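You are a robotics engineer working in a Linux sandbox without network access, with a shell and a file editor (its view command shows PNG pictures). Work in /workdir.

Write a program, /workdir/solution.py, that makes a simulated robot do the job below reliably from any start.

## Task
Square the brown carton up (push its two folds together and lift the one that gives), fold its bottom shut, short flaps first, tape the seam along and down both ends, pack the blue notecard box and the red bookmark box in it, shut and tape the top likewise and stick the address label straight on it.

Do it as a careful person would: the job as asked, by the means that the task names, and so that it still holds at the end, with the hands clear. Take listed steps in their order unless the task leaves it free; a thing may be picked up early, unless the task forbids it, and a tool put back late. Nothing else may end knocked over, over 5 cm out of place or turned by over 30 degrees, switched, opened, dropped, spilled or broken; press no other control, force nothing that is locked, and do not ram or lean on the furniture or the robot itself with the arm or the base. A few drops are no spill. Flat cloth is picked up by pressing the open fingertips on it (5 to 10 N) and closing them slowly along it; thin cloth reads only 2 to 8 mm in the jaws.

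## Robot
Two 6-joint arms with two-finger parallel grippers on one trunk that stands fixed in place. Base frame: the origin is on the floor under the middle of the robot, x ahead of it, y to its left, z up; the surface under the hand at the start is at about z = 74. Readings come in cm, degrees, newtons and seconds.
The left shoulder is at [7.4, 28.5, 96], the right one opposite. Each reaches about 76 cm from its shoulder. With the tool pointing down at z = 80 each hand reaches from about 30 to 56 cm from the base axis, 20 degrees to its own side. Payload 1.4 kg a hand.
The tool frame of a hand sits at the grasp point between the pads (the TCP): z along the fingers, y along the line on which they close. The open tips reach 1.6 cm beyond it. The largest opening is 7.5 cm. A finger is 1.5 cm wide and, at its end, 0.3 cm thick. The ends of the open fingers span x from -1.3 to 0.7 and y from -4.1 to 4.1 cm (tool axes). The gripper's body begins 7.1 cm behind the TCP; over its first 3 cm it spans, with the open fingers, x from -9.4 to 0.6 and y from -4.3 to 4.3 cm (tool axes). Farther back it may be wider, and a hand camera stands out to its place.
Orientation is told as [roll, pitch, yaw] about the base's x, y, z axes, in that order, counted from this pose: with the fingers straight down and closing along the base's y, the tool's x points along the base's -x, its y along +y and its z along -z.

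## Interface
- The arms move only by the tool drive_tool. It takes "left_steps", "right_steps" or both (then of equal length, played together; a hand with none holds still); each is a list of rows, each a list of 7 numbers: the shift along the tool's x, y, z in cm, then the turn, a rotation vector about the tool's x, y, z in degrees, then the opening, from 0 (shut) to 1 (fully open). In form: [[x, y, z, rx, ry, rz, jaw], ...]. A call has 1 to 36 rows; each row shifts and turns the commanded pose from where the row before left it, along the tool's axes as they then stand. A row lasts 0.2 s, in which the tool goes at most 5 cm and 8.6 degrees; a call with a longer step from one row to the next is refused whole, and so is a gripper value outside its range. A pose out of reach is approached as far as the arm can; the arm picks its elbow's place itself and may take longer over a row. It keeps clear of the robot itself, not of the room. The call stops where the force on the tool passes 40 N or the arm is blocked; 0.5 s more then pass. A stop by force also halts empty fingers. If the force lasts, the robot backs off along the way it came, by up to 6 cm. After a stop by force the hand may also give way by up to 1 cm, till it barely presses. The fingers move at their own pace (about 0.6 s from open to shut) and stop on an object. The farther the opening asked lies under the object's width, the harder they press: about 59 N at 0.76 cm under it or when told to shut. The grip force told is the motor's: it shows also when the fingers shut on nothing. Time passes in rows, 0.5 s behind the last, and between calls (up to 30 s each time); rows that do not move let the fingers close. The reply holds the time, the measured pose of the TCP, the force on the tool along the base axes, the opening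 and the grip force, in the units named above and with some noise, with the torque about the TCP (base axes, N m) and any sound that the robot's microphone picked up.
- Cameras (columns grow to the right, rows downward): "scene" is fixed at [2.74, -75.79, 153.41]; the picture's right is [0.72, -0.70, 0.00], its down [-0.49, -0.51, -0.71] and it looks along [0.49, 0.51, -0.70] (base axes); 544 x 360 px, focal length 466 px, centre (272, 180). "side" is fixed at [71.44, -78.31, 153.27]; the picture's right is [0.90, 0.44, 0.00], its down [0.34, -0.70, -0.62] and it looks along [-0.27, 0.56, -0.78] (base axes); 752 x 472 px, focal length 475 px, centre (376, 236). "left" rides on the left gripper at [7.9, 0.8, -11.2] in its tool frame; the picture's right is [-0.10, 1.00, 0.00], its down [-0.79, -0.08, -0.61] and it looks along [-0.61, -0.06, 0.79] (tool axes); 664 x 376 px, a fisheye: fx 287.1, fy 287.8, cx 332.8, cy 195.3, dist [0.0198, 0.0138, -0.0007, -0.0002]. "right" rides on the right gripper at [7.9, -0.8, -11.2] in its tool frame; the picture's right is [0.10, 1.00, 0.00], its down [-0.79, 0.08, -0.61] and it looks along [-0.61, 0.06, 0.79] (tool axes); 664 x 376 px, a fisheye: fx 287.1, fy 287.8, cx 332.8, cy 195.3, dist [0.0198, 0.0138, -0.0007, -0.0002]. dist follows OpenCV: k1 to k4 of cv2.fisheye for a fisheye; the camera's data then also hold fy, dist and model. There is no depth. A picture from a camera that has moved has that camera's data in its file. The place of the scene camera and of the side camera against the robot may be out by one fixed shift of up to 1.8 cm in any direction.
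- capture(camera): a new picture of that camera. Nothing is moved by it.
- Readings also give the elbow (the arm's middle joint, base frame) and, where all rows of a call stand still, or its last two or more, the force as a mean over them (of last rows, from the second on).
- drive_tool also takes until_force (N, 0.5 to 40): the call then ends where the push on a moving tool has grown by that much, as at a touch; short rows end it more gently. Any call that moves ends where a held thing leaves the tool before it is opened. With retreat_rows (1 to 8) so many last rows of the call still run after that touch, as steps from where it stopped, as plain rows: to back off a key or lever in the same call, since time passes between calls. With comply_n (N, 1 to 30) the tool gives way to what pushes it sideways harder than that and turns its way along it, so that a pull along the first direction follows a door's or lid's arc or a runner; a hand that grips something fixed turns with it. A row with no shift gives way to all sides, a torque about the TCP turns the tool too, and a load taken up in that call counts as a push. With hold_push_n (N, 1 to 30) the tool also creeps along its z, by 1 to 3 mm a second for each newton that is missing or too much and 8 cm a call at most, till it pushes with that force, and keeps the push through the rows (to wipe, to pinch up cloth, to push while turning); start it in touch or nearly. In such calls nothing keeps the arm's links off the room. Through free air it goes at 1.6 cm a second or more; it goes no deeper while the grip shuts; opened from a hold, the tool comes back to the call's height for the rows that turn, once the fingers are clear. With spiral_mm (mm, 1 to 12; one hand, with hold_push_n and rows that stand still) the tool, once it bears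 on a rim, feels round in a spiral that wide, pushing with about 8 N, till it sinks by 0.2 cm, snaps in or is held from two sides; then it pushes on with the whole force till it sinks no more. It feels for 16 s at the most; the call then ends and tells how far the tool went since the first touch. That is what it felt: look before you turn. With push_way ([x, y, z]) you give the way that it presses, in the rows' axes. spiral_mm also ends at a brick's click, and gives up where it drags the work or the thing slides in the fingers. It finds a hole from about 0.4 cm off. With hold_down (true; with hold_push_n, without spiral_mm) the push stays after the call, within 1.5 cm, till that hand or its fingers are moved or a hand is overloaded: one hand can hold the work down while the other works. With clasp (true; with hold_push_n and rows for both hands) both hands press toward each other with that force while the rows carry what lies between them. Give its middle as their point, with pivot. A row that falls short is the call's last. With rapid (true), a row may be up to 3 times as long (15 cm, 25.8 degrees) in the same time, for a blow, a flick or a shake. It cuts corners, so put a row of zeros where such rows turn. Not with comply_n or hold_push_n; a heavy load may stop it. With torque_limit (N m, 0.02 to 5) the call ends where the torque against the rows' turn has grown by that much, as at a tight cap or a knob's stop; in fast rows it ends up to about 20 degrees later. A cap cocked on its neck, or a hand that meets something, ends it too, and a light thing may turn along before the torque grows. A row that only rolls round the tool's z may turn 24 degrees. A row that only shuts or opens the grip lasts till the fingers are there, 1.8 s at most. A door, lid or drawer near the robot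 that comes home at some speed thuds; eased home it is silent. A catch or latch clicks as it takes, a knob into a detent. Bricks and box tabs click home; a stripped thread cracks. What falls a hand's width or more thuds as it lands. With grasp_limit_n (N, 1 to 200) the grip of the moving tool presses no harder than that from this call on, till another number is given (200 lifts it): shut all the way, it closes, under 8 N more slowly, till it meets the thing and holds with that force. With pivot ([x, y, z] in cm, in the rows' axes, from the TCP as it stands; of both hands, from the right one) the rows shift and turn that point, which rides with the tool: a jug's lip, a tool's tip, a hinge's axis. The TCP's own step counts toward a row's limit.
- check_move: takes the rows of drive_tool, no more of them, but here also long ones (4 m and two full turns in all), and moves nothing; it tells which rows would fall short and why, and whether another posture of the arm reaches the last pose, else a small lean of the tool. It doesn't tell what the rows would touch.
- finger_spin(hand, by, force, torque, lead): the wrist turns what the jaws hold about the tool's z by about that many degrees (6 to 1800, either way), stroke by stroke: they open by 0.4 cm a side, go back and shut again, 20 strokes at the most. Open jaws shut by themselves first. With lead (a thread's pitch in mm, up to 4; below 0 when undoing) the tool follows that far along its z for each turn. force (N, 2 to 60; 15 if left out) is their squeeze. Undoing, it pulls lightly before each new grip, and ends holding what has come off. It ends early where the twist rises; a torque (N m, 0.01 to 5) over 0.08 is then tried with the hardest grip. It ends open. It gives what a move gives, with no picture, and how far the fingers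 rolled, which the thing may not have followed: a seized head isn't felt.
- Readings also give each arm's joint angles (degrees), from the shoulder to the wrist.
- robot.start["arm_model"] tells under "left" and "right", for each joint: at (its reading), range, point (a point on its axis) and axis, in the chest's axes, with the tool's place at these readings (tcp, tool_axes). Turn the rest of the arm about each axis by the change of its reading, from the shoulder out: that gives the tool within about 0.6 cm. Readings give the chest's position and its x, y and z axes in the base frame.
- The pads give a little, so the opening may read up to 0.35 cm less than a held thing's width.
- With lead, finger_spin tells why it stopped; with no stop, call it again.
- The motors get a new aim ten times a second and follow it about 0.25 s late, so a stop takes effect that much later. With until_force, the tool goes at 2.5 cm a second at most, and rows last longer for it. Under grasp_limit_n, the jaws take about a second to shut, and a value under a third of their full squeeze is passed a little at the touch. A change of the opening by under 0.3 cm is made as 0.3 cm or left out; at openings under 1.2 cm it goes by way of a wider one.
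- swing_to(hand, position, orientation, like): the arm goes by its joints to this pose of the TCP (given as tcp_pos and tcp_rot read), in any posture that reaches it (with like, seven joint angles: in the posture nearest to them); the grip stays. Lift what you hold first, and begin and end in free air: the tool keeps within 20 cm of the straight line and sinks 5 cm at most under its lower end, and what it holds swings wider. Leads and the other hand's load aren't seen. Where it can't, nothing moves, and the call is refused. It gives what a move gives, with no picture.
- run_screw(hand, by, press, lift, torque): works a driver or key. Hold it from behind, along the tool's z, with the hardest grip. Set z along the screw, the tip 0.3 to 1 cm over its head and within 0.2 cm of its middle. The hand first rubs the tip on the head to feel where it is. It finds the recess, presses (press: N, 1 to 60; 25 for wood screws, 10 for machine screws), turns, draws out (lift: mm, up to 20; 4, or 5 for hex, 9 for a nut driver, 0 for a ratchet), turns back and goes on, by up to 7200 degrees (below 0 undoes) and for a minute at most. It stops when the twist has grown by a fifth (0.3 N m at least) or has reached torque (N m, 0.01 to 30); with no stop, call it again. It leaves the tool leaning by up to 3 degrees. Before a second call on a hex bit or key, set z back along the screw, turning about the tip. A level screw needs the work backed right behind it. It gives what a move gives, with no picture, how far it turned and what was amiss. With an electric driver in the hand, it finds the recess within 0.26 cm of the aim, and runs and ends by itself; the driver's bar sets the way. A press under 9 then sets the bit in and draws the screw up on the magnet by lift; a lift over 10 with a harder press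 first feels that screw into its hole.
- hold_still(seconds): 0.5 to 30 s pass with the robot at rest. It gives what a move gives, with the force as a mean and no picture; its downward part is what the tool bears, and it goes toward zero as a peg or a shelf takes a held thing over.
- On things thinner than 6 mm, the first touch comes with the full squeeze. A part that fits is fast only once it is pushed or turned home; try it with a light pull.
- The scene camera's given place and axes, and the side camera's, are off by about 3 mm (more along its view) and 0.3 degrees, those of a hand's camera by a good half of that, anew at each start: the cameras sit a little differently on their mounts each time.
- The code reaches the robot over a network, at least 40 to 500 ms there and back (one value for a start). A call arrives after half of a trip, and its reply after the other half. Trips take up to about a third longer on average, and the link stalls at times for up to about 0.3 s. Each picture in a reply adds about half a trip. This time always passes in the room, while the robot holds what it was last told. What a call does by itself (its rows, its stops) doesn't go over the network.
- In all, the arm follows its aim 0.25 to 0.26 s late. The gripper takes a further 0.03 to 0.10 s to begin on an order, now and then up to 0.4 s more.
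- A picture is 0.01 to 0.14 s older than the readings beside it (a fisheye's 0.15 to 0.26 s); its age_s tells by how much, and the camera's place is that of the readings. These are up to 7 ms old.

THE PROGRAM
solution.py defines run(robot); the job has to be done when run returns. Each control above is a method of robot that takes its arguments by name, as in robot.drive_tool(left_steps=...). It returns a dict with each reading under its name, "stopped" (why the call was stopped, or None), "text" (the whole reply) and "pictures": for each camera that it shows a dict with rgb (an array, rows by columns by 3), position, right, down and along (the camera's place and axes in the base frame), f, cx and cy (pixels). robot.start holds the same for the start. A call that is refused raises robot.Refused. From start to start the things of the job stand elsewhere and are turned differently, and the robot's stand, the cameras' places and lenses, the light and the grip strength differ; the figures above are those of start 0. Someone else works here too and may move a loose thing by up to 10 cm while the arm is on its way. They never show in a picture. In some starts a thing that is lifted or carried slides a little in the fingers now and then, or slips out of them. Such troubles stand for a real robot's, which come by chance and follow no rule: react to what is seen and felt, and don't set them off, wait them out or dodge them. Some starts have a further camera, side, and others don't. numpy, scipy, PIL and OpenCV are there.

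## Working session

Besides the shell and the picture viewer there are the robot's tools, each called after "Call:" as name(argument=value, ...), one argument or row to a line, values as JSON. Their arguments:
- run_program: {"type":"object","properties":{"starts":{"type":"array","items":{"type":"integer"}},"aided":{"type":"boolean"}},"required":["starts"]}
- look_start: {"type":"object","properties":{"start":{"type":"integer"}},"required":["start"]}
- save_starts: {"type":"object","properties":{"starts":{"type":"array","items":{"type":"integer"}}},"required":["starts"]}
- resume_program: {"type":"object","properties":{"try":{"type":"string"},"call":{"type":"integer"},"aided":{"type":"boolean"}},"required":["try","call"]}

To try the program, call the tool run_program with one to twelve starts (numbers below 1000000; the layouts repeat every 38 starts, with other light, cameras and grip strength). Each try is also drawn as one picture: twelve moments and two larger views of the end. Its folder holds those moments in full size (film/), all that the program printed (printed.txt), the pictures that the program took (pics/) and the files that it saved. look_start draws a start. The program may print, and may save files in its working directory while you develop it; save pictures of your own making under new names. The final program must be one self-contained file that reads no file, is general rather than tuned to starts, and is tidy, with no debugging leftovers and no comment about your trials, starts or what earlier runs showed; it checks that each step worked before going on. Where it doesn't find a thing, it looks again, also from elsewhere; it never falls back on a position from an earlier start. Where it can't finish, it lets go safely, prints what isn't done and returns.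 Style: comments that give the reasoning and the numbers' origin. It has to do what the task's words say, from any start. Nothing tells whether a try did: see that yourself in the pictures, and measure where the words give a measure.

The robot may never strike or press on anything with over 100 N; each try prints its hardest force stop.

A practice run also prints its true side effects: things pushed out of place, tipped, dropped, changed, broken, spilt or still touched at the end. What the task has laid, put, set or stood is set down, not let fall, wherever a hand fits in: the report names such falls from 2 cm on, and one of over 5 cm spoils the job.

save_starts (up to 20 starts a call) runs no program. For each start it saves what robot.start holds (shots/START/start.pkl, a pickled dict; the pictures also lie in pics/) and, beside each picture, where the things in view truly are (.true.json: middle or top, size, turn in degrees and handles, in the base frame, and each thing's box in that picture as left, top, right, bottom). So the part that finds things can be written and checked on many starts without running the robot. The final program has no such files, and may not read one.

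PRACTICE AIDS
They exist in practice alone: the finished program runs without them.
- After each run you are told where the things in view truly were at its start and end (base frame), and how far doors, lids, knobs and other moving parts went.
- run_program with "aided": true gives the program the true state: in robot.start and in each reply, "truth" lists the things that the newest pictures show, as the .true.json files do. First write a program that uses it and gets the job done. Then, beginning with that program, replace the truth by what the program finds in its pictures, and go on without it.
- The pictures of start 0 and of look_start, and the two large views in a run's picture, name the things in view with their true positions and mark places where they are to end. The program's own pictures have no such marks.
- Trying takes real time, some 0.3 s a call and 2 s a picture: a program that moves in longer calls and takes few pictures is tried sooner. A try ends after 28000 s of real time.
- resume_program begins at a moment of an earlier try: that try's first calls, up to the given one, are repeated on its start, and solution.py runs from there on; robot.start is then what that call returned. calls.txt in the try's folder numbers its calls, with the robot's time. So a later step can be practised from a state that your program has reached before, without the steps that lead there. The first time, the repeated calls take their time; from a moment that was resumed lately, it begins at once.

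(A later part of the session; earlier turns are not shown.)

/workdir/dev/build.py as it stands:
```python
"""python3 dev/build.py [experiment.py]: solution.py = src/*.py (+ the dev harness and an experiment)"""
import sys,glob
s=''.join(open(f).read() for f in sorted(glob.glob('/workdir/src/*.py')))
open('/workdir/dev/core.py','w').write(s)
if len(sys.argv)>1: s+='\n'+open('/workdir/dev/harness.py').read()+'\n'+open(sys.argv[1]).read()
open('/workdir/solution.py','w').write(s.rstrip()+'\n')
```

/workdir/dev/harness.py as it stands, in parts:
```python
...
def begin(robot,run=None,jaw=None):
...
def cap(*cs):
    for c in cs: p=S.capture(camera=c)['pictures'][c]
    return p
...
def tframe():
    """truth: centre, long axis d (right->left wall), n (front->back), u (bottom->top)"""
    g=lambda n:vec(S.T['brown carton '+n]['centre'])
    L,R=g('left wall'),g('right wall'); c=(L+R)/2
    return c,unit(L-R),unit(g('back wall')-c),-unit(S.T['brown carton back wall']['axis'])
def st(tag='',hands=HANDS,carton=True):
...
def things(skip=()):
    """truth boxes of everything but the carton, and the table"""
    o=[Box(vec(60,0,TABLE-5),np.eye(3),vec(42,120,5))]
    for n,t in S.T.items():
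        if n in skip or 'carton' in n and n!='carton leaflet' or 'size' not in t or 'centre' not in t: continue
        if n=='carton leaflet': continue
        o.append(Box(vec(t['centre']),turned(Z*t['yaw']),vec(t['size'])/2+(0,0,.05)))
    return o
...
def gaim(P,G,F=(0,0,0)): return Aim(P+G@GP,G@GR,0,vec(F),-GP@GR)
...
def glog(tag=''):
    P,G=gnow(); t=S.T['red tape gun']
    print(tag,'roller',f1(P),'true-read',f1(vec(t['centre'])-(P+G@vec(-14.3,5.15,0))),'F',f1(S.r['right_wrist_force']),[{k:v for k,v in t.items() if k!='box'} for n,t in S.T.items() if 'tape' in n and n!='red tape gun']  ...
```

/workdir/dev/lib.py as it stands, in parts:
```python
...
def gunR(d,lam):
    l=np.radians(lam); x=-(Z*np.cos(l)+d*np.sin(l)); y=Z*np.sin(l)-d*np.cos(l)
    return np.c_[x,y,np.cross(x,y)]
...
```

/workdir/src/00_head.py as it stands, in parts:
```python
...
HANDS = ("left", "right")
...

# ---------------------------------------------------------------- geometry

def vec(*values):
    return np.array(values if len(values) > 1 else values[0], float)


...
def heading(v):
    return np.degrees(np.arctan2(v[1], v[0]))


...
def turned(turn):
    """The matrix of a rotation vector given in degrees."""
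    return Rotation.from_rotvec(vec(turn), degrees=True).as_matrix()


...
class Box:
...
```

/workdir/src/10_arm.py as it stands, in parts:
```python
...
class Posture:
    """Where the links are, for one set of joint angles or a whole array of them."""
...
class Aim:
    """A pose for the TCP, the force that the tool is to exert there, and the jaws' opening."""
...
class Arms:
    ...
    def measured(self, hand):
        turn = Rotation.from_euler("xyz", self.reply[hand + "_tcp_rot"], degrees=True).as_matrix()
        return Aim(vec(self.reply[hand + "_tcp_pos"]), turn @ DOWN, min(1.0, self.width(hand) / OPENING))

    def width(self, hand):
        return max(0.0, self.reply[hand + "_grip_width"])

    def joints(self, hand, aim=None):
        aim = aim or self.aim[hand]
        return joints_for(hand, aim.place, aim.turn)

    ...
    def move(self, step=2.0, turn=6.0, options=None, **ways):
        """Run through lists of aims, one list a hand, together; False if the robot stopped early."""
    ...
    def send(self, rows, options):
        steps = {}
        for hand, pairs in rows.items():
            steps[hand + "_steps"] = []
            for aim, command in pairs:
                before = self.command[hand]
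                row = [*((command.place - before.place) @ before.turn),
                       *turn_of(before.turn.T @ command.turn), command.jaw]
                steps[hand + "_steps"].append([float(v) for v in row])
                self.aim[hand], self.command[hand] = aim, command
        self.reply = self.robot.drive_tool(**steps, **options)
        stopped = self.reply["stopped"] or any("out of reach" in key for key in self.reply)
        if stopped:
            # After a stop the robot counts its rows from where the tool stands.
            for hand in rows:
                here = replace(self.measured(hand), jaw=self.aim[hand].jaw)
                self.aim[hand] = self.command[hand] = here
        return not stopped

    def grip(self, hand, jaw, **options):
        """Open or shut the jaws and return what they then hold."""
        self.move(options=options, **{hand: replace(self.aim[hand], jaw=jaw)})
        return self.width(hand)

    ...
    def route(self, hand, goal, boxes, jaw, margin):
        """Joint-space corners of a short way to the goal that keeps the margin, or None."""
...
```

```bash
cd /workdir; ./lg 42; cat runs/042_start21/calls.txt | tail -20; ls runs/042_start21 runs/042_start21/film runs/042_start21/pics; cat dev/lib.py
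```

```text
 c[43.5 -11.5 86.1] hd95 dz0.00 th90 sh89 B:90,90,90,89 T:0,-0,-0,2 L[42.9 -8.6 91.5] e[0.2 -0.1 0.2] F[-0.4 -0.8 11.0] w2.7 R[38.3 -54.1 82.8] e[-0.2 0.2 -0.4] F[-0.4 0.3 -3.7] w2.2
 roller [53.9 -41.6 84.1] true-read [0.7 0.2 -0.1] F [-0.4 0.3 -3.7] 
   STOP stopped in row 20 (right hand): the held thing left the tool; the commanded pose is now the measured one
pre roller [48.6 -27.9 89.7] true-read [-5.9 -15.4 -19.6] F [-0.7 2.1 -0.2] 
touch roller [48.2 -23.3 89.9] true-read [-5.5 -19.6 -19.6] F [0.7 0.4 1.3] 
press roller [47.0 -18.7 90.1] true-read [-5.1 -22.9 -19.3] F [-0.8 0.1 0.7] 
 c[43.5 -11.3 86.1] hd95 dz0.00 th90 sh89 B:89,89,75,71 T:0,1,-0,2 L[43.8 -9.8 93.6] e[1.0 -1.3 2.3] F[-0.1 -0.9 2.9] w2.7 R[47.1 -24.9 109.1] e[0.6 2.7 4.0] F[-0.8 0.1 0.7] w0.0
up roller [47.1 -18.2 93.7] true-read [-5.0 -23.8 -23.1] F [0.1 0.4 0.2] 
top roller [42.8 -20.5 90.8] true-read [-2.5 -26.3 -21.6] F [-2.3 -1.8 -2.5] 
 c[43.5 -11.3 86.1] hd95 dz0.00 th90 sh89 B:89,89,76,71 T:0,1,-0,2 L[43.8 -9.7 93.6] e[1.0 -1.2 2.3] F[0.7 -0.1 2.8] w2.7 R[45.3 -19.6 110.5] e[-0.4 -0.3 -1.7] F[-2.3 -1.8 -2.5] w0.0
top roller [42.4 -16.6 90.9] true-read [-2.1 -30.3 -21.7] F [-0.4 -0.7 0.2] 
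 c[43.5 -11.3 86.1] hd95 dz0.00 th90 sh89 B:89,89,76,71 T:0,1,-0,2 L[43.8 -9.7 93.6] e[1.0 -1.2 2.3] F[-0.3 -0.6 3.2] w2.7 R[44.9 -15.6 110.6] e[-0.4 -0.3 -1.5] F[-0.4 -0.7 0.2] w0.0
136 246.5 s drive_tool
137 246.6 s capture
138 246.8 s capture
139 247.7 s drive_tool
140 252.9 s drive_tool
141 254.3 s drive_tool
142 254.5 s capture
143 254.7 s capture
144 256.6 s drive_tool
145 258.0 s drive_tool
146 258.2 s capture
147 260.1 s drive_tool
148 260.2 s capture
149 263.9 s drive_tool
150 264.1 s capture
151 264.2 s capture
152 266.1 s drive_tool
153 266.3 s capture
154 266.5 s capture
155 266.6 s capture
runs/042_start21:
calls.txt
film
film.png
log.txt
pics
printed.txt
replies.pkl
solution.py

runs/042_start21/film:
00_201s.png
01_212s.png
02_225s.png
03_239s.png
04_247s.png
05_254s.png
06_254s.png
07_258s.png
08_260s.png
09_264s.png
10_266s.png
11_267s.png

runs/042_start21/pics:
180_scene.json
180_scene.png
184_scene.json
184_scene.png
185_side.json
185_side.png
188_scene.json
188_scene.png
190_scene.json
190_scene.png
192_scene.json
192_scene.png
193_left.json
193_left.png
195_scene.json
195_scene.png
196_left.json
196_left.png
197_side.json
197_side.png
import os, sys, json, pickle, numpy as np, cv2
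from scipy.spatial.transform import Rotation as Ro, Slerp
np.set_printoptions(precision=2, suppress=True, linewidth=160)
R0=np.diag([-1.,1,-1])
def A(*a): return np.array(a if len(a)>1 else a[0],float)
def unit(v): v=np.asarray(v,float); return v/np.linalg.norm(v)
def rpy2R(r): return Ro.from_euler('xyz',r,degrees=True).as_matrix()@R0
def R2rpy(R): return Ro.from_matrix(R@R0).as_euler('xyz',degrees=True)
def rot(axis,deg): return Ro.from_rotvec(unit(axis)*np.radians(deg)).as_matrix()
def rv(R): return np.degrees(Ro.from_matrix(R).as_rotvec())
X,Y,Z=np.eye(3)
def frame(z,x=None,y=None):
    z=unit(z)
    if x is not None:
        x=unit(A(x)-z*(z@A(x))); y=np.cross(z,x)
    else:
        y=unit(A(y)-z*(z@A(y))); x=np.cross(y,z)
    return np.c_[x,y,z]
def rodr(k,a):
    K=np.array([[0,-k[2],k[1]],[k[2],0,-k[0]],[-k[1],k[0],0]])
    return np.eye(3)+np.sin(a)*K+(1-np.cos(a))*K@K
IDX=[0,1,3,4,5,6]
class Kin:
    def __init__(s,m):
        s.at=A(m['at'])[IDX]; s.rng=A(m['range'])[IDX]
        s.pt=A(m['point'])[IDX]+[0,0,96]; s.ax=A(m['axis'])[IDX]; s.ax/=np.linalg.norm(s.ax,axis=1)[:,None]
        s.tcp=A(m['tcp'])+[0,0,96]; s.R=Ro.from_matrix(A(m['tool_axes']).T).as_matrix()
    def fk(s,q,full=False):
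        R=np.eye(3); t=np.zeros(3); P=[];AX=[]
        for i in range(6):
            P.append(R@s.pt[i]+t); AX.append(R@s.ax[i])
            Ri=rodr(s.ax[i],np.radians(q[i]-s.at[i]))
            t=t+R@(s.pt[i]-Ri@s.pt[i]); R=R@Ri
        if full: return R@s.tcp+t,R@s.R,A(P),A(AX)
        return R@s.tcp+t,R@s.R
    def jac(s,q):
        p,R,P,AX=s.fk(q,True)
        return p,R,np.r_[np.cross(AX,p-P).T,AX.T]
    def ik(s,p,R,q0,margin=1.,it=60):
        q=A(q0).copy(); W=A(1,1,1,20,20,20)
        for k in range(it):
            pc,Rc,J=s.jac(q)
            e=np.r_[p-pc,np.radians(rv(R@Rc.T))]*W
            if np.linalg.norm(e)<0.01: break
            J=J*W[:,None]
            d=np.degrees(np.linalg.solve(J.T@J+0.5*np.eye(6),J.T@e))
            d*=min(1,20/max(1e-9,abs(d).max()))
            q=np.clip(q+d,s.rng[:,0]+margin,s.rng[:,1]-margin)
        return q,np.linalg.norm(e)
def project(cam,P):
    d=np.atleast_2d(A(P))-cam['position']
    x,y,z=d@cam['right'],d@cam['down'],d@cam['along']
    if cam.get('model')=='fisheye':
        r=np.hypot(x,y)+1e-12; th=np.arctan2(r,z); k=cam['dist']
        td=th*(1+k[0]*th**2+k[1]*th**4+k[2]*th**6+k[3]*th**8)
        return np.c_[cam['cx']+cam['f']*td*x/r,cam['cy']+cam['fy']*td*y/r]
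    return np.c_[cam['cx']+cam['f']*x/z,cam['cy']+cam['f']*y/z]
def rays(cam,uv):
    uv=np.atleast_2d(A(uv))
    x=(uv[:,0]-cam['cx'])/cam['f']; y=(uv[:,1]-cam['cy'])/cam.get('fy',cam['f'])
    if cam.get('model')=='fisheye':
        td=np.hypot(x,y)+1e-12; th=td.copy(); k=cam['dist']
        for _ in range(8): th=td/(1+k[0]*th**2+k[1]*th**4+k[2]*th**6+k[3]*th**8)
        x,y,z=np.sin(th)*x/td,np.sin(th)*y/td,np.cos(th)
    else: z=np.ones_like(x)
    d=np.outer(x,cam['right'])+np.outer(y,cam['down'])+np.outer(z,cam['along'])
    return d/np.linalg.norm(d,axis=1)[:,None]
def onplane(cam,uv,z):
    d=rays(cam,uv); return cam['position']+d*((z-cam['position'][2])/d[:,2])[:,None]
def loadcam(path):
    c=json.load(open(path+'.json'))
    c={k:(A(v) if isinstance(v,list) else v) for k,v in c.items()}
    c['rgb']=cv2.imread(path+'.png')[:,:,::-1].copy(); return c
def warp(cam,o,u,v,w,h,ppc):
    """picture of the plane o+a*u+b*v, a in 0..w (columns), b in 0..h (rows)"""
    a,b=np.meshgrid(np.arange(int(w*ppc))/ppc,np.arange(int(h*ppc))/ppc)
    P=A(o)+a.reshape(-1,1)*A(u)+b.reshape(-1,1)*A(v)
    m=project(cam,P).reshape(a.shape+(2,)).astype('f4')
    return cv2.remap(cam['rgb'],m[...,0],m[...,1],cv2.INTER_CUBIC)
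def save(p,im): cv2.imwrite(p,np.ascontiguousarray(im[:,:,::-1]))
class Bot:
    def __init__(s,robot,model=None):
        s.robot=robot; s.r=robot.start; s.n=0
        model=robot.start.get('arm_model') or pickle.load(open('/workdir/shots/0/start.pkl','rb'))['arm_model']
        s.kin={h:Kin(model[h]) for h in('left','right')}
        s.cmd={h:s.pose(h) for h in s.kin}
        s.jaw={h:min(1,s.r[h+'_grip_width']/7.5) for h in s.kin}
        s.T={}; s.upd(s.r)
    def upd(s,r):
        for t in r.get('truth',[]): s.T[t['name']]=t
        if 't' in r: s.r=r
        if os.getcwd().startswith('/workdir/runs'):
            with open('replies.pkl','ab') as f: pickle.dump(({k:v for k,v in r.items() if k not in('pictures','text')},dict(s.cmd)),f)
        return r
    def pose(s,h): return A(s.r[h+'_tcp_pos']),rpy2R(s.r[h+'_tcp_rot'])
    def q(s,h): return A(s.r[h+'_joint angles'])[IDX]
    def cap(s,c): return s.upd(s.robot.capture(camera=c))['pictures'][c]
    def show(s,tag='',hands=('left','right')):
        for h in hands:
            r=s.r; print(f"{tag} t={r['t']} {h[0]} p={A(r[h+'_tcp_pos'])} r={A(r[h+'_tcp_rot'])} err={s.pose(h)[0]-s.cmd[h][0]} F={A(r[h+'_wrist_force'])} w={r[h+'_grip_width']} q={s.q(h)}", r['stopped'] or '')
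    def swing(s,h,p,R,like=None):
        kw={} if like is None else {'like':[float(v) for v in np.insert(like,2,0)]}
        s.upd(s.robot.swing_to(hand=h,position=[float(v) for v in p],orientation=[float(v) for v in R2rpy(R)],**kw))
        s.cmd[h]=(A(p),R); return s.r
    def path(s,paths,step=3.,turn=7.,**kw):
        """paths: hand -> list of (p,R[,jaw]); lists of equal length are played together"""
        hs=list(paths); n=len(paths[hs[0]]); seq={h:[] for h in hs}
        cur={h:(s.cmd[h][0],s.cmd[h][1],s.jaw[h]) for h in hs}
        for i in range(n):
            nxt={h:(A(paths[h][i][0]),paths[h][i][1],paths[h][i][2] if len(paths[h][i])>2 else cur[h][2]) for h in hs}
            k=max(1,max(int(np.ceil(max(np.linalg.norm(nxt[h][0]-cur[h][0])/step,np.linalg.norm(rv(cur[h][1].T@nxt[h][1]))/turn)-1e-6)) for h in hs))
            for h in hs:
                w=Ro.from_matrix(cur[h][1].T@nxt[h][1]).as_rotvec()
                for j in range(1,k+1):
                    seq[h].append((cur[h][0]+(nxt[h][0]-cur[h][0])*j/k,cur[h][1]@Ro.from_rotvec(w*j/k).as_matrix(),nxt[h][2]))
            cur=nxt
        N=len(seq[hs[0]])
        for h in hs:
            q=s.q(h)
            for i,(p2,R2,j) in enumerate(seq[h]):
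                q,e=s.kin[h].ik(p2,R2,q)
                if e>0.1: raise Exception(f'unreachable {h} row {i}/{N} p={p2} q={q} e={e:.2f}')
        for a in range(0,N,36):
            args={}
            for h in hs:
                p,R=s.cmd[h]; rows=[]
                for p2,R2,j in seq[h][a:a+36]:
                    rows.append([float(v) for v in(*(R.T@(p2-p)),*rv(R.T@R2),j)]); p,R=p2,R2
                args[h+'_steps']=rows; s.cmd[h]=(p,R); s.jaw[h]=j
            r=s.upd(s.robot.drive_tool(**args,**kw))
            short=[k for k in r if 'short' in k]
            if short: print('SHORT',[(k,r[k]) for k in short])
            if r['stopped'] or short:
                for h in hs: s.cmd[h]=s.pose(h)
                break
        return s.r
    def go(s,h,p=None,R=None,jaw=None,**kw):
        return s.path({h:[(s.cmd[h][0] if p is None else p,s.cmd[h][1] if R is None else R,s.jaw[h] if jaw is None else jaw)]},**kw)
CAMP={'left':A(7.9,0.8,-11.2),'right':A(7.9,-0.8,-11.2)}
CAMA={'left':unit([-0.61,-0.06,0.79]),'right':unit([-0.61,0.06,0.79])}
def view_pose(b,h,campos,target,rolls=range(-180,180,15),q0=None,a=None):
    """tool pose that puts the hand camera at campos, looking at target; best roll by joint margins"""
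    k=b.kin[h]; al=unit(A(target)-A(campos)); best=None
    a=unit([-0.25,0,0.97]) if a is None else a; F=frame(a,y=Y)
    base=frame(al,y=np.cross(Z,al) if abs(al[2])<0.99 else Y)
    for r in rolls:
        R=rot(al,r)@base@F.T; p=A(campos)-R@CAMP[h]
        sh=A(6,30 if h=='left' else -30); az=np.degrees(np.arctan2(p[1]-sh[1],p[0]-sh[0]))*(-1 if h=='left' else 1)
        q,e=k.ik(p,R,A(az,20,90,20,90,0))
        if e<0.05:
            m=np.minimum(q-k.rng[:,0],k.rng[:,1]-q).min()
            sc=min(m,20)-abs(r)*0.05
            if best is None or sc>best[0]: best=(sc,p,R,q,r)
    return best
def look(cam,target,fov,n=400,up=Z):
    """pinhole re-rendering of a picture, centred on target"""
    al=unit(A(target)-cam['position']); r=unit(np.cross(al,up)); d=np.cross(al,r)
    w=2*np.tan(np.radians(fov/2))
    return warp(cam,cam['position']+al-(r+d)*w/2,r,d,w*1.0001,w*1.0001,n/w)[:n,:n]
def tile(ims,nc):
    h=max(i.shape[0] for i in ims); w=max(i.shape[1] for i in ims); nr=-(-len(ims)//nc)
    o=np.zeros((h*nr,w*nc,3),'u1')
    for k,i in enumerate(ims): o[k//nc*h:k//nc*h+i.shape[0],k%nc*w:k%nc*w+i.shape[1]]=i
    return o
def pics(run,cam='*'):
    import glob
    d=sorted(glob.glob(f'/workdir/runs/{int(run):03d}_*'))[0]
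    return [loadcam(f[:-4]) for f in sorted(glob.glob(f'{d}/pics/[0-9]*_{cam}.png'))]
def cart(b,tag=''):
    o=[]
    for n in('right wall','left wall','back wall','left bottom flap','right bottom flap','front bottom flap','back bottom flap','left top flap','right top flap','front top flap','back top flap'):
        t=b.T.get('brown carton '+n)
        o.append(''.join(w[0] for w in n.split())+'='+(f"{t['now']:.0f}" if t else '?'))
    t=b.T.get('brown carton',{})
    print(tag,' '.join(o),t.get('centre'),t.get('yaw'),t.get('tilt'))
SH={'left':A(6,30,96),'right':A(6,-30,96)}
def seed(h,p):
    az=np.degrees(np.arctan2(p[1]-SH[h][1],p[0]-SH[h][0]))*(-1 if h=='left' else 1)
    return A(az,40,80,30,90,0)
def dirv(az,tilt):
    """tool z: heading az (deg from +x), tilt from straight down"""
    a,t=np.radians([az,tilt]); return A(np.sin(t)*np.cos(a),np.sin(t)*np.sin(a),-np.cos(t))
def tool(az,tilt,roll=0):
    """fingers heading az, tilted from straight down; roll 0: camera under/behind, jaws closing level"""
    return rot(Z,az)@rot(Y,-tilt)@R0@rot(Z,roll)
def solve(b,h,p,R):
    k=b.kin[h]; best=None
    for r6 in(0,80,-80):
        q0=seed(h,p); q0[5]=r6
        q,e=k.ik(A(p),R,q0)
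        if e<0.05: return q
    return None
def tip(p,R,d=1.6): return A(p)-R[:,2]*d
def sw(b,h,p,R):
    q=solve(b,h,p,R)
    if q is None: raise Exception(f'no ik {h} {p}')
    return b.swing(h,p,R,q)
def quiet():
    sys.stdout=open('log.txt','w',buffering=1)
def sh(b,tag=''):
    o=tag
    for h in('left','right'):
        r=b.r; p,R=b.pose(h); f=lambda v:'['+' '.join(f'{x:.1f}' for x in v)+']'
        o+=f" {h[0].upper()} tip{f(p+R[:,2]*1.6)} e{f(p-b.cmd[h][0])} de{f(rv(R@b.cmd[h][1].T))} F{f(r[h+'_wrist_force'])} w{r[h+'_grip_width']:.1f}"
    print(o,b.r['stopped'] or '')

def replies(run):
    import glob
    d=sorted(glob.glob(f'/workdir/runs/{int(run):03d}_*'))[0]; o=[]
    with open(d+'/replies.pkl','rb') as f:
        while True:
            try: o.append(pickle.load(f))
            except EOFError: return o
KP=A(80,80,80,10.3,10.3,10.3)
def loaded(b,h,p,R,F,at=None):
    """the command that leaves the tool at p,R while it presses with F (N, base) at the point at"""
    k=b.kin[h]; q,e=k.ik(A(p),R,b.q(h)); _,_,J=k.jac(q)
    at=p+R[:,2]*1.6 if at is None else at
    tau=(J[:3].T@A(F)+J[3:].T@np.cross(at-p,A(F)))/100
    return k.fk(q+np.degrees(tau/KP))
def follow(b,h,p,R,gain=1.):
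    """command that reaches p,R if the present load stays"""
    k=b.kin[h]; qm,_=k.ik(*b.pose(h),b.q(h)); qc,_=k.ik(*b.cmd[h],qm); qd,e=k.ik(A(p),R,qm)
    return k.fk(qd+(qc-qm)*gain)
def resume(robot,run,idx=-1,jaw=None):
    """Bot for a resumed try: commanded poses as they stood at reply idx of that run"""
    quiet(); b=Bot(robot); rs=replies(run)
    t=robot.start.get('t')
    m=[c for r,c in rs if t is not None and r.get('t') is not None and abs(r['t']-t)<0.06]
    b.cmd=dict(m[-1] if m else rs[idx][1])
    if jaw: b.jaw=dict(zip(('left','right'),jaw))
    return b
LO=A(-148,-88,2,-88,2,-118); HI=A(173,118,175,88,178,118)
def aik(h,p,R):
    """closed-form joints (deg) and the least margin to a limit (deg; negative = out of reach)"""
    s=1 if h=='right' else -1
    W=A(p)-16.6*R[:,2]-4.46*R[:,0]-A(6,-30*s,96)
    a=np.arctan2(W[1],W[0]); e=A(np.cos(a),np.sin(a),0); n=A(-e[1],e[0],0)
    z=R[:,2]; ph=np.arctan2(z@e,-z[2]); link=e*np.sin(ph)-Z*np.cos(ph)
    q5=np.arcsin(np.clip(z@n,-1,1))
    r=np.hypot(W[0],W[1])-2-7.42*np.sin(ph); hgt=W[2]+7.42*np.cos(ph); d=np.hypot(r,hgt)
    c=(d*d-26.4**2-25.23**2)/(2*26.4*25.23); el=np.arccos(np.clip(c,-1,1))
    q2=np.arctan2(r,hgt)-np.arctan2(25.23*np.sin(el),26.4+25.23*np.cos(el))
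    x0=-(e*np.cos(ph)+Z*np.sin(ph)); y0=np.cross(z,x0)
    q6=np.arctan2(R[:,0]@y0,R[:,0]@x0)
    q=np.degrees([s*a,q2,el,0,-s*q5,s*q6]); q[2]+=13.76; q[3]=179.9-np.degrees(ph)-q[1]-q[2]; q[4]+=90
    m=min((q-LO).min(),(HI-q).min(),(51.63-d)*4)
    return q,m
def sw(b,h,p,R):
    q,m=aik(h,p,R)
    if m<0: raise Exception(f'no ik {h} {p} {q}')
    return b.swing(h,p,R,q)
def grip(g,a,back=20):
    a=np.radians(a); z=A(np.sin(a),0,-np.cos(a)); x=A(np.cos(a),0,np.sin(a))*(1 if g else -1)
    return A(-back,3.45,0),frame(z,x=x)
def gunR(d,lam):
    l=np.radians(lam); x=-(Z*np.cos(l)+d*np.sin(l)); y=Z*np.sin(l)-d*np.cos(l)
    return np.c_[x,y,np.cross(x,y)]
def gun(b,tag=''):
    t=b.T.get('red tape gun',{}); print(tag,'gun',t.get('centre'),t.get('yaw'),t.get('tilt'),t.get('handles'),[ {k:v for k,v in t.items() if k!='box'} for n,t in b.T.items() if 'tape' in n and n!='red tape gun'])
def s1(b,h,tag=''):
    r=b.r; p,R=b.pose(h); f=lambda v:'['+' '.join(f'{x:.1f}' for x in v)+']'
    print(f"{tag} {h[0].upper()} p{f(p)} e{f(p-b.cmd[h][0])} de{f(rv(R@b.cmd[h][1].T))} F{f(r[h+'_wrist_force'])} T{A(r[h+'_wrist_torque'])} w{r[h+'_grip_width']:.1f}",r['stopped'] or '',r.get('sound') or '')
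def jpath(b,h,p,R,n=None):
    q0=aik(h,*b.cmd[h])[0]; q1,m=aik(h,p,R)
    if m<0: raise Exception(f'no ik {h} {p} {q1}')
    n=n or int(abs(q1-q0).max()/5)+1
    return [b.kin[h].fk(q0+(q1-q0)*i/n) for i in range(1,n)]+[(p,R)]
def loads(b,h,p,R,FF):
    """command that leaves the tool at p,R while it exerts the forces F at the points at"""
    k=b.kin[h]; q,e=k.ik(A(p),R,aik(h,p,R)[0]); _,_,J=k.jac(q)
    tau=sum(J[:3].T@A(F)+J[3:].T@np.cross(at-p,A(F)) for F,at in FF)/100
    return k.fk(np.clip(q+np.degrees(tau/KP),LO+1.5,HI-1.5))
class Gun:
    def __init__(s,b,a=15,back=20): s.b=b; s.gp,s.gR=grip(1,a,back)
    def cmd(s,P,G,F=(0,0,0)):
        return loads(s.b,'right',P+G@s.gp,G@s.gR,[(Z*4.3,P+G@A(-11,5,0)),(A(F),P)])
    def now(s):
        p,R=s.b.pose('right'); G=R@s.gR.T; return p-G@s.gp,G
    def log(s,tag=''):
        P,G=s.now(); r=s.b.r; t=s.b.T['red tape gun']
        print(tag,'roller',P,'nose',G[:,0],'F',A(r['right_wrist_force']),'T',A(r['right_wrist_torque']),r['stopped'] or '',r.get('sound') or '','| true',A(t['centre'])-(P+G@A(-14.3,5.15,0)),A(t['handles'][0])-(P+G@A(-23.6,3.45,0)))
def claspP(h,c,hd,beta,tilt,half=10.6):
    s=1 if h=='right' else -1
    d=rot(Z,hd)@X
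    R=rot(Z,hd-90)@rot(Y,-tilt)@rot(X,s*beta)@R0
    return tip(A(c)-d*s*half,R),R,d*s
def both(f): return {h:f(h) for h in('left','right')}
def turn(b,c0,hd0,c1,hd1,lo,hi,t0=65,t1=-20,F=8,beta=45,gap=1.5):
    """lo: (forward, down) extents of the carton from the clasp line before the turn"""
    c0=A(c0); c1=A(c1)
    def cm(h,c,hd,t,F,half=10.6,w=0):
        p,R,n=claspP(h,c,hd,beta,t,half); return loads(b,h,p,R,[(n*F+Z*w,p+R[:,2]*1.6)])+(0,)
    for h in('left','right'):
        p,R,_=cm(h,c0+Z*8,hd0,t0-15,0,16); sw(b,h,p,R)
    b.path(both(lambda h:[cm(h,c0,hd0,t0,0,13),cm(h,c0,hd0,t0,0,10.6)]),step=2); sh(b,'touch'); cart(b)
    b.path(both(lambda h:[cm(h,c0,hd0,t0,F)]),step=.7); sh(b,'squeeze'); cart(b)
    def way(h):
        o=[cm(h,c0+Z*gap,hd0,t0,F,w=.5)]
        for k in np.linspace(0,1,10)[1:]:
            th=np.radians(k*90); c=c0+(c1-c0)*k; c[2]=74+gap+lo[0]*np.sin(th)+lo[1]*np.cos(th)
            o.append(cm(h,c,hd0+(hd1-hd0)*k,t0+(t1-t0)*k,F,w=.5))
        return o
    b.path(both(way),step=2,turn=5); sh(b,'turned'); cart(b); b.cap('side')
    b.path(both(lambda h:[cm(h,c1-Z*.3,hd1,t1,F)]),step=.7); sh(b,'down'); cart(b)
    b.path(both(lambda h:[cm(h,c1,hd1,t1,0),cm(h,c1,hd1,t1,0,14)]),step=1); sh(b,'free'); cart(b)
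def cframe(b):
    """centre and axes (d: right->left wall, n: front->back wall, u: top->bottom flaps) from the truth"""
    g=lambda n:A(b.T['brown carton '+n]['centre'])
    L,Rr=g('left wall'),g('right wall'); c=(L+Rr)/2
    return c,unit(L-Rr),unit(g('back wall')-c),-unit(b.T['brown carton back wall']['axis'])
def rel(b,tag=''):
    c,d,n,u=cframe(b); o=f"{tag} c{c} d{d} u{u} sh={b.T['brown carton left wall']['now']:.0f}"
    for h,w in(('left','left wall'),('right','right wall')):
        p,R=b.pose(h); e=p+R[:,2]*1.6-A(b.T['brown carton '+w]['centre']); o+=f" {h[0].upper()}{A(e@d,e@n,e@u)} F{A(b.r[h+'_wrist_force'])}"
    print(o,b.r['stopped'] or '')
def claspQ(h,c,hd,beta,tilt,half=10.6):
    s=1 if h=='right' else -1; d=rot(Z,hd)@X; be=np.radians(beta)
    R=rot(Z,hd-90)@rot(Y,-tilt)@frame(A(0,s*np.sin(be),-np.cos(be)),x=Y*s)
    return tip(A(c)-d*s*half,R)-R[:,0]*.7,R,d*s
def sw(b,h,p,R,jaw=None):
    pa=jpath(b,h,p,R)
    if jaw is not None: pa=[a+(jaw,) for a in pa]
    return b.path({h:pa},step=4.5,turn=8.4)
def cart_axes(hd,th):
    """d (long axis, to the left), o (toward the open end that is pinched), n (toward the pinched flap) for a tube tipped th from lying"""
    M=rot(Z,hd-90)@rot(Y,th); return M@Y,M@-X,M@Z
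def pinchP(h,c,hd,th,gam,depth=2.5,s=0):
    d,o,n=cart_axes(hd,th); k=1 if h=='right' else -1; g=np.radians(gam)
    R=frame(-o*np.cos(g)+d*k*np.sin(g),x=-d*k)
    return tip(A(c)+o*(12.2-depth)+n*7.2+d*s,R),R
def pinchP(h,c,hd,th,gam,tt=None,depth=2.5,s=0):
    d,o,n=cart_axes(hd,th); k=1 if h=='right' else -1; g=np.radians(gam)
    o2=cart_axes(hd,th if tt is None else tt)[1]
    R=frame(-o2*np.cos(g)+d*k*np.sin(g),x=-d*k)
    return tip(A(c)+o*(12.2-depth)+n*7.2+d*s,R),R
def st(b,tag='',h=None):
    c,d,n,u=cframe(b); g=lambda n:f"{b.T['brown carton '+n]['now']:.0f}"
    o=f"{tag} c{c} hd{np.degrees(np.arctan2(d[1],d[0])):.0f} dz{d[2]:.2f} th{np.degrees(np.arctan2(-u[2],u@np.cross(d,Z))):.0f} sh{g('left wall')} B:"+','.join(g(w+' bottom flap') for w in('left','right','front','back'))+' T:'+','.join(g(w+' top flap') for w in('left','right','front','back'))
    for k in([h] if h else('left','right')):
        p,R=b.pose(k); f=lambda v:'['+' '.join(f'{x:.1f}' for x in v)+']'
        o+=f" {k[0].upper()}{f(p+R[:,2]*1.6)} F{f(b.r[k+'_wrist_force'])} w{b.r[k+'_grip_width']:.1f}"
    print(o,b.r['stopped'] or '',b.r.get('sound') or '')
```

```bash
cd /workdir; cat runs/042_start21/printed.txt | head -30; cat pv; cat vw; cat dev/mock.py
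```

```text
#!/usr/bin/env python3
"""pv RUN cam[,cam] n [cols] [scale]: the last n raw pictures"""
import sys; sys.path.insert(0,'/workdir/dev')
from lib import *
a=sys.argv[1:]; ps=[p['rgb'] for c in a[1].split(',') for p in pics(a[0],c)[-int(a[2]):]]
k=float(a[4]) if len(a)>4 else 1
save('/workdir/v/a.png',tile([cv2.resize(p,None,fx=k,fy=k,interpolation=cv2.INTER_AREA) for p in ps],int(a[3]) if len(a)>3 else 2))
#!/usr/bin/env python3
"""vw RUN cam n x y z fov [px]: the last n pictures of that camera, centred on a point"""
import sys; sys.path.insert(0,'/workdir/dev')
from lib import *
a=sys.argv[1:]; n=int(a[2]); px=int(a[7]) if len(a)>7 else 400
ps=[p for c in a[1].split(',') for p in pics(a[0],c)[-n:]]
save('/workdir/v/a.png',tile([look(p,A([float(v) for v in a[3:6]]),float(a[6]),px) for p in ps],min(len(ps),1300//px)))
"""kinematic dry run of solution.py: python3 dev/mock.py START | python3 dev/mock.py rRUN[:idx] | rRUN@t"""
import sys,glob,runpy; sys.path.insert(0,'/workdir/dev')
from lib import *
import lib
class Refused(Exception): pass
class Mock:
    Refused=Refused
    def __init__(s,arg):
        run=arg.startswith('r')
        st=pickle.load(open(f'/workdir/shots/{0 if run else int(arg)%38}/start.pkl','rb'))
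        s.kin={h:Kin(st['arm_model'][h]) for h in('left','right')}; s.pics=st['pictures']; cmd=None
        if run:
            a=arg[1:].replace('@',':').split(':'); rs=[(r,c) for r,c in replies(a[0]) if 't' in r]
            if '@' in arg: r,cmd=min(rs,key=lambda x:abs(x[0]['t']-float(a[1])))
            else: r,cmd=rs[int(a[1]) if len(a)>1 else -1]
            st={**st,**r}
        else: st['truth']=[t for f in glob.glob(f'/workdir/shots/{int(arg)%38}/pics/*.true.json') for t in json.load(open(f))['things']]
        s.start=st; s.r=dict(st); s.q={h:A(st[h+'_joint angles'])[IDX] for h in s.kin}; s.n=0; s.rows=0
        s.cmd={h:s.kin[h].fk(s.q[h]) for h in s.kin}
        if cmd: s.cmd={h:cmd.get('command',cmd)[h][:2] for h in s.kin}
    def rep(s):
        s.n+=1; s.r=dict(s.r); s.r['t']+=1
        for h in s.kin:
            p,R=s.kin[h].fk(s.q[h]); s.r[h+'_tcp_pos']=list(p); s.r[h+'_tcp_rot']=list(R2rpy(R)); s.r[h+'_joint angles']=list(np.insert(s.q[h],2,0))
        s.r['pictures']={}; s.r['stopped']=None; return s.r
    def drive_tool(s,left_steps=None,right_steps=None,rapid=False,**kw):
        s.rows+=len(left_steps or right_steps)
        for h,rows in(('left',left_steps),('right',right_steps)):
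            if rows is None: continue
            assert 1<=len(rows)<=36
            p,R=s.cmd[h]
            for r in rows:
                r=A(r); assert np.linalg.norm(r[:3])<=5*(3 if rapid else 1) and np.linalg.norm(r[3:6])<=8.6*(3 if rapid else 1) and 0<=r[6]<=1,r
                p=p+R@r[:3]; R=R@Ro.from_rotvec(r[3:6],degrees=True).as_matrix()
                s.q[h],e=s.kin[h].ik(p,R,s.q[h],0)
                if e>0.3: print('MOCK short',h,p,s.q[h],file=sys.stderr)
            s.r[h+'_grip_width']=7.5*r[6]; s.cmd[h]=(p,R)
        return s.rep()
    def hold_still(s,seconds): return s.rep()
    def capture(s,camera): return {'pictures':{camera:s.pics[camera]},'stopped':None}
if __name__=='__main__':
    os.makedirs('/tmp/mock',exist_ok=True); os.chdir('/tmp/mock')
    m=Mock(sys.argv[1])
    if '-v' not in sys.argv: sys.stdout=open('/tmp/mock/out.txt','w')
    runpy.run_path('/workdir/solution.py',run_name='sol')['run'](m); print('mock ok',m.n,'calls',m.rows,'rows',file=sys.stderr)
```

View /workdir/runs/042_start21/film.png

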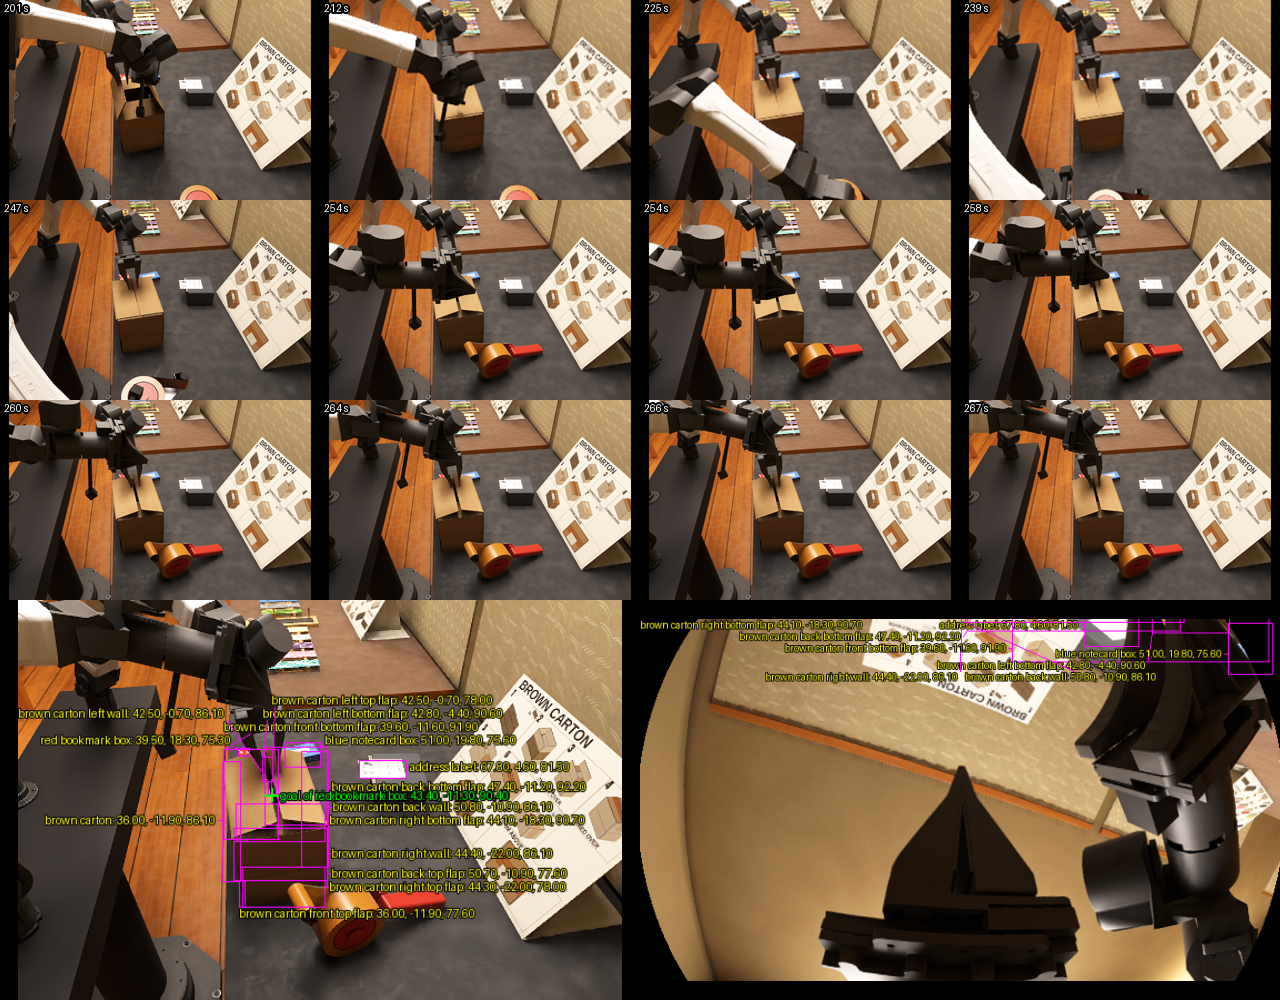

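```bash
cd /workdir; python3 - <<'E'
s=open('src/10_arm.py').read()
old=s[s.index("        if stopped:\n            # After a stop"):s.index("    def grip(self")]
new='''        if stopped:
            # After a stop the robot counts its rows from where the tools stand.
            for hand in HANDS if self.reply["stopped"] else rows:
                self.command[hand] = replace(self.measured(hand), jaw=self.aim[hand].jaw)
            for hand in rows:
                self.aim[hand] = self.command[hand]
            if "left the tool" in (self.reply["stopped"] or "") and any(self.load[h].weight for h in rows):
                raise Slipped(self.reply["stopped"])
        return not stopped

'''
s=s.replace(old,new)
open('src/10_arm.py','w').write(s)
s=open('src/00_head.py').read()
s=s.replace('''# ---------------------------------------------------------------- geometry''','''class Slipped(GiveUp):
    """What a hand carried has left its fingers."""


# ---------------------------------------------------------------- geometry''')
open('src/00_head.py','w').write(s)
E
cat > x/e.py <<'E'
def run(robot):
    global GR
    a=begin(robot,41); st(''); h='right'
    GR=turned(Z*6)@GR; glog()
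    c,d,n,u=tframe(); n=np.cross(d,Z); mid=vec(c[0],c[1],91.2)
    W=things(['red tape gun'])+[Box(c-Z*3.5,turned(Z*heading(d)),vec(11,7.6,9))]
    def g(s,z,l,fd=0,fz=0): return gaim(mid+d*s+Z*z,lib.gunR(d,l),d*fd+Z*fz)
    a.move(left=replace(a.aim['left'],force=-Z*12))
    goal=a.joints(h,g(-18,-5.5,-3)); cs=a.route(h,goal,W,0,3); print(cs)
    way=[]
    for p,q in zip(cs,cs[1:]):
        P=Posture(h,np.linspace(p,q,int(np.abs(p-q).max()/4)+2)[1:]); way+=[Aim(x,t,0) for x,t in zip(P.place,P.turn)]
    for k in range(0,len(way),6):
        a.move(right=way[k:k+6],step=3,turn=6); cap('scene'); glog('way %d w%.1f'%(k,a.width(h)))
    a.move(right=g(-11.8,-5.5,-3),step=1); cap('scene'); glog('touch'); a.move(right=g(-11.8,-5.5,-3,4),step=.7); cap('scene'); glog('press'); st()
    a.move(right=g(-11.8,-2,0,4),step=.7); cap('scene'); glog('up')
    a.move(right=[g(-11.8,0,0,4),g(-11.5,.8,3,3,-3),g(-10.7,1.1,6,0,-5),g(-8,1.1,10,0,-6)],step=.7); cap('scene','left'); glog('top'); st()
    a.move(right=[g(-4,1.1,10,0,-6)],step=.7); cap('scene','left','side'); glog('top'); st()
E
python3 dev/build.py x/e.py; python3 dev/mock.py r41; tail -30 /tmp/mock/out.txt
```

```text
 c[43.5 -11.5 86.1] hd95 dz0.00 th90 sh89 B:90,90,90,89 T:0,-0,-0,2 L[42.9 -8.5 91.5] e[0.2 -0.0 0.2] F[0.3 0.0 9.6] w2.7 R[38.3 -54.1 82.8] e[-0.2 0.2 -0.4] F[-1.3 2.2 -4.9] w2.2
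 roller [53.9 -41.7 84.2] true-read [0.7 0.2 -0.1] F [-1.3 2.2 -4.9] 
[array([-49.16,  39.7 ,  85.75,  58.29,  14.53,  75.36]), array([-10.88, -19.66, 134.38,  -9.22,  14.65,  -7.12])]
way 0 w0.0 roller [49.9 -29.5 89.8] true-read [-1.6 -5.8 -5.5] F [-1.3 2.2 -4.9] 
way 6 w0.0 roller [45.1 -25.7 87.2] true-read [-3.2 -9.0 -8.8] F [-1.3 2.2 -4.9] 
way 12 w0.0 roller [46.2 -28.4 86.9] true-read [-5.4 -11.5 -15.0] F [-1.3 2.2 -4.9] 
way 18 w0.0 roller [48.7 -30.2 89.7] true-read [-6.0 -13.2 -19.6] F [-1.3 2.2 -4.9] 
touch roller [48.1 -23.2 89.9] true-read [-5.4 -19.7 -19.6] F [-1.3 2.2 -4.9] 
press roller [47.0 -18.6 90.3] true-read [-5.1 -22.9 -19.4] F [-1.3 2.2 -4.9] 
 c[43.5 -11.5 86.1] hd95 dz0.00 th90 sh89 B:90,90,90,89 T:0,-0,-0,2 L[39.4 -4.4 84.0] e[-3.4 4.1 -7.3] F[0.3 0.0 9.6] w2.6 R[47.1 -24.9 109.2] e[0.6 2.7 4.1] F[-1.3 2.2 -4.9] w0.0
up roller [47.2 -18.4 93.9] true-read [-5.0 -23.7 -23.3] F [-1.3 2.2 -4.9] 
top roller [42.8 -20.5 90.8] true-read [-2.5 -26.4 -21.6] F [-1.3 2.2 -4.9] 
 c[43.5 -11.5 86.1] hd95 dz0.00 th90 sh89 B:90,90,90,89 T:0,-0,-0,2 L[39.4 -4.4 84.0] e[-3.4 4.1 -7.3] F[0.3 0.0 9.6] w2.6 R[45.3 -19.6 110.6] e[-0.4 -0.3 -1.6] F[-1.3 2.2 -4.9] w0.0
top roller [42.5 -16.6 90.9] true-read [-2.2 -30.3 -21.7] F [-1.3 2.2 -4.9] 
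 c[43.5 -11.5 86.1] hd95 dz0.00 th90 sh89 B:90,90,90,89 T:0,-0,-0,2 L[39.4 -4.4 84.0] e[-3.4 4.1 -7.3] F[0.3 0.0 9.6] w2.6 R[45.0 -15.6 110.6] e[-0.3 -0.3 -1.6] F[-1.3 2.2 -4.9] w0.0mock ok 10 calls 81 rows
```

Call:
resume_program(
  try="041_start21",
  call=138,
  aided=true,
)

```text
start 21: the program ran to its end; ended at 272 s after 22 calls; force stops 0; side effects: order carton back bottom is still touched; order carton front bottom is still touched; order gun is still touched; picture: runs/043_start21/film.png
truly, at the start (base frame, cm): brown carton middle [46.4, -8.5, 74.2], turned -83.0 degrees; blue notecard box middle [51.0, 19.8, 75.6], turned 103.0 degrees; brown carton inside top [42.2, -9.0, 81.6], turned -83.0 degrees; red bookmark box middle [39.8, 17.4, 75.3], turned -173.0 degrees; address label middle [67.8, 4.6, 81.5], turned -98.0 degrees; brown carton front bottom flap middle [38.0, -9.6, 74.2], turned to 0.0 degrees (shut 90.0, open 0.0); brown carton left bottom flap middle [37.9, -6.3, 74.8], turned to 0.0 degrees (shut 90.0, open 0.0); brown carton back bottom flap middle [39.8, -24.0, 75.1], turned to 0.0 degrees (shut 90.0, open 0.0); brown carton right bottom flap middle [40.6, -27.1, 74.4], turned to -0.0 degrees (shut 90.0, open 0.0); brown carton left wall middle [46.0, -5.3, 74.8], turned to 2.0 degrees (shut 90.0, open 0.0); brown carton back wall middle [48.3, -22.9, 75.1], turned to 178.0 degrees (shut 90.0, open 0.0); brown carton right wall middle [48.7, -26.1, 74.4], turned to 2.0 degrees (shut 90.0, open 0.0); brown carton left top flap middle [54.0, -4.2, 74.8], turned to 0.0 degrees (shut 90.0, open 0.0); brown carton front top flap middle [54.9, -7.4, 74.2], turned to 0.0 degrees (shut 90.0, open 0.0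); brown carton back top flap middle [56.7, -21.8, 75.1], turned to 0.0 degrees (shut 90.0, open 0.0); brown carton right top flap middle [56.7, -25.1, 74.4], turned to -0.0 degrees (shut 90.0, open 0.0)
truly, at the end (base frame, cm): brown carton middle [35.9, -12.0, 86.1], turned -85.0 degrees; blue notecard box middle [51.0, 19.8, 75.6], turned 103.0 degrees; brown carton inside top [43.3, -11.3, 90.4], turned -85.0 degrees; red bookmark box middle [39.5, 18.3, 75.3], turned -172.0 degrees; address label middle [67.8, 4.6, 81.5], turned -98.0 degrees; brown carton left bottom flap middle [42.7, -4.5, 90.6], turned to 90.0 degrees (shut 90.0, open 0.0); brown carton front bottom flap middle [39.6, -11.7, 90.9], turned to 90.3 degrees (shut 90.0, open 0.0); brown carton back bottom flap middle [47.1, -11.2, 91.0], turned to 89.4 degrees (shut 90.0, open 0.0); red tape gun middle [42.9, -23.1, 102.0], turned -110.0 degrees; brown carton left wall middle [42.4, -0.8, 86.1], turned to 89.1 degrees (shut 90.0, open 0.0); brown carton back wall middle [50.8, -10.9, 86.1], turned to 90.9 degrees (shut 90.0, open 0.0); brown carton right bottom flap middle [44.0, -18.4, 90.6], turned to 90.0 degrees (shut 90.0, open 0.0); brown carton right wall middle [44.3, -22.1, 86.1], turned to 89.1 degrees (shut 90.0, open 0.0); brown carton left top flap middle [42.4, -0.8, 78.0], turned to 0.0 degrees (shut 90.0, open 0.0); brown carton front top flap middle [36.0, -12.0, 77.6], turned to 0.7 degrees (shut 90.0, open 0.0); brown carton back top flap middle [50.7, -10.9, 77.6], turned to 1.5 degrees (shut 90.0, open 0.0)
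truly, parts that move: brown carton front bottom flap turns from 90 (shut) to 0 (open) degrees: 0 at the start, 0 to 90.3 on the way, 90.3 at the end; brown carton left bottom flap turns from 90 (shut) to 0 (open) degrees: 0 at the start, 0 to 90 on the way, 90 at the end; brown carton back bottom flap turns from 90 (shut) to 0 (open) degrees: 0 at the start, 0 to 89.4 on the way, 89.4 at the end; brown carton right bottom flap turns from 90 (shut) to 0 (open) degrees: -0 at the start, -0 to 90 on the way, 90 at the end; brown carton left wall turns from 90 (shut) to 0 (open) degrees: 2 at the start, 2 to 89.1 on the way, 89.1 at the end; brown carton back wall turns from 90 (shut) to 0 (open) degrees: 178 at the start, 90.9 to 178 on the way, 90.9 at the end; brown carton right wall turns from 90 (shut) to 0 (open) degrees: 2 at the start, 2 to 89.1 on the way, 89.1 at the end; brown carton left top flap turns from 90 (shut) to 0 (open) degrees: 0 at the start, 0 to 0 on the way, 0 at the end
```

```bash
cd /workdir; ./lg 43; ./vw 43 scene 6 44 -20 92 35 400
```

```text
 c[43.5 -11.5 86.1] hd95 dz0.00 th90 sh89 B:90,90,90,89 T:0,-0,-0,2 L[42.9 -8.6 91.5] e[0.2 -0.1 0.2] F[-0.4 -0.8 11.0] w2.7 R[38.3 -54.1 82.8] e[-0.2 0.2 -0.4] F[-0.4 0.3 -3.7] w2.2
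 roller [53.9 -41.6 84.1] true-read [0.7 0.2 -0.1] F [-0.4 0.3 -3.7] 
[array([-49.16,  39.7 ,  85.75,  58.29,  14.53,  75.36]), array([-10.88, -19.66, 134.38,  -9.22,  14.65,  -7.12])]
way 0 w2.2 roller [49.3 -30.2 87.2] true-read [0.3 0.2 -0.3] F [1.7 -2.2 -4.3] 
way 6 w2.2 roller [43.8 -26.1 85.1] true-read [0.2 0.2 -0.7] F [1.2 -0.5 -3.7] 
way 12 w2.2 roller [43.4 -27.9 84.1] true-read [0.3 -0.0 -1.1] F [2.2 -1.9 -4.0] 
way 18 w2.2 roller [45.4 -29.6 85.8] true-read [0.5 -0.1 -1.4] F [0.9 -0.3 -3.9] 
touch roller [44.8 -23.3 85.7] true-read [0.4 -0.2 -1.4] F [1.2 0.0 -2.9] 
press roller [44.6 -22.5 85.7] true-read [0.5 -0.5 -1.4] F [-1.1 -2.9 -5.4] 
 c[43.5 -11.5 86.1] hd95 dz0.00 th90 sh89 B:90,90,90,89 T:0,-0,0,2 L[42.8 -8.4 91.3] e[0.0 0.1 0.0] F[0.4 0.8 12.5] w2.7 R[46.6 -27.1 105.0] e[0.2 0.5 -0.0] F[-1.1 -2.9 -5.4] w2.2
up roller [44.4 -22.4 88.9] true-read [0.4 -0.4 -1.3] F [-2.0 -3.2 -6.7] 
top roller [40.0 -22.5 88.0] true-read [0.7 -0.6 -1.3] F [-0.5 -2.3 -4.4] 
 c[43.5 -11.5 86.1] hd95 dz0.00 th90 sh89 B:90,90,90,89 T:0,-0,0,2 L[42.8 -8.4 91.3] e[0.0 0.1 0.0] F[0.1 -0.3 11.5] w2.7 R[44.6 -20.7 107.3] e[-1.1 -1.4 -4.9] F[-0.5 -2.3 -4.4] w2.2
top roller [39.7 -22.2 88.2] true-read [0.7 -1.0 -1.2] F [-1.2 -5.7 -5.9] 
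 c[43.3 -11.5 86.1] hd95 dz0.00 th90 sh89 B:90,90,90,89 T:0,-0,1,2 L[42.8 -8.4 91.3] e[0.0 0.1 0.0] F[0.2 -0.1 12.2] w2.7 R[44.4 -18.8 107.3] e[-1.0 -3.4 -4.9] F[-1.2 -5.7 -5.9] w2.2
```

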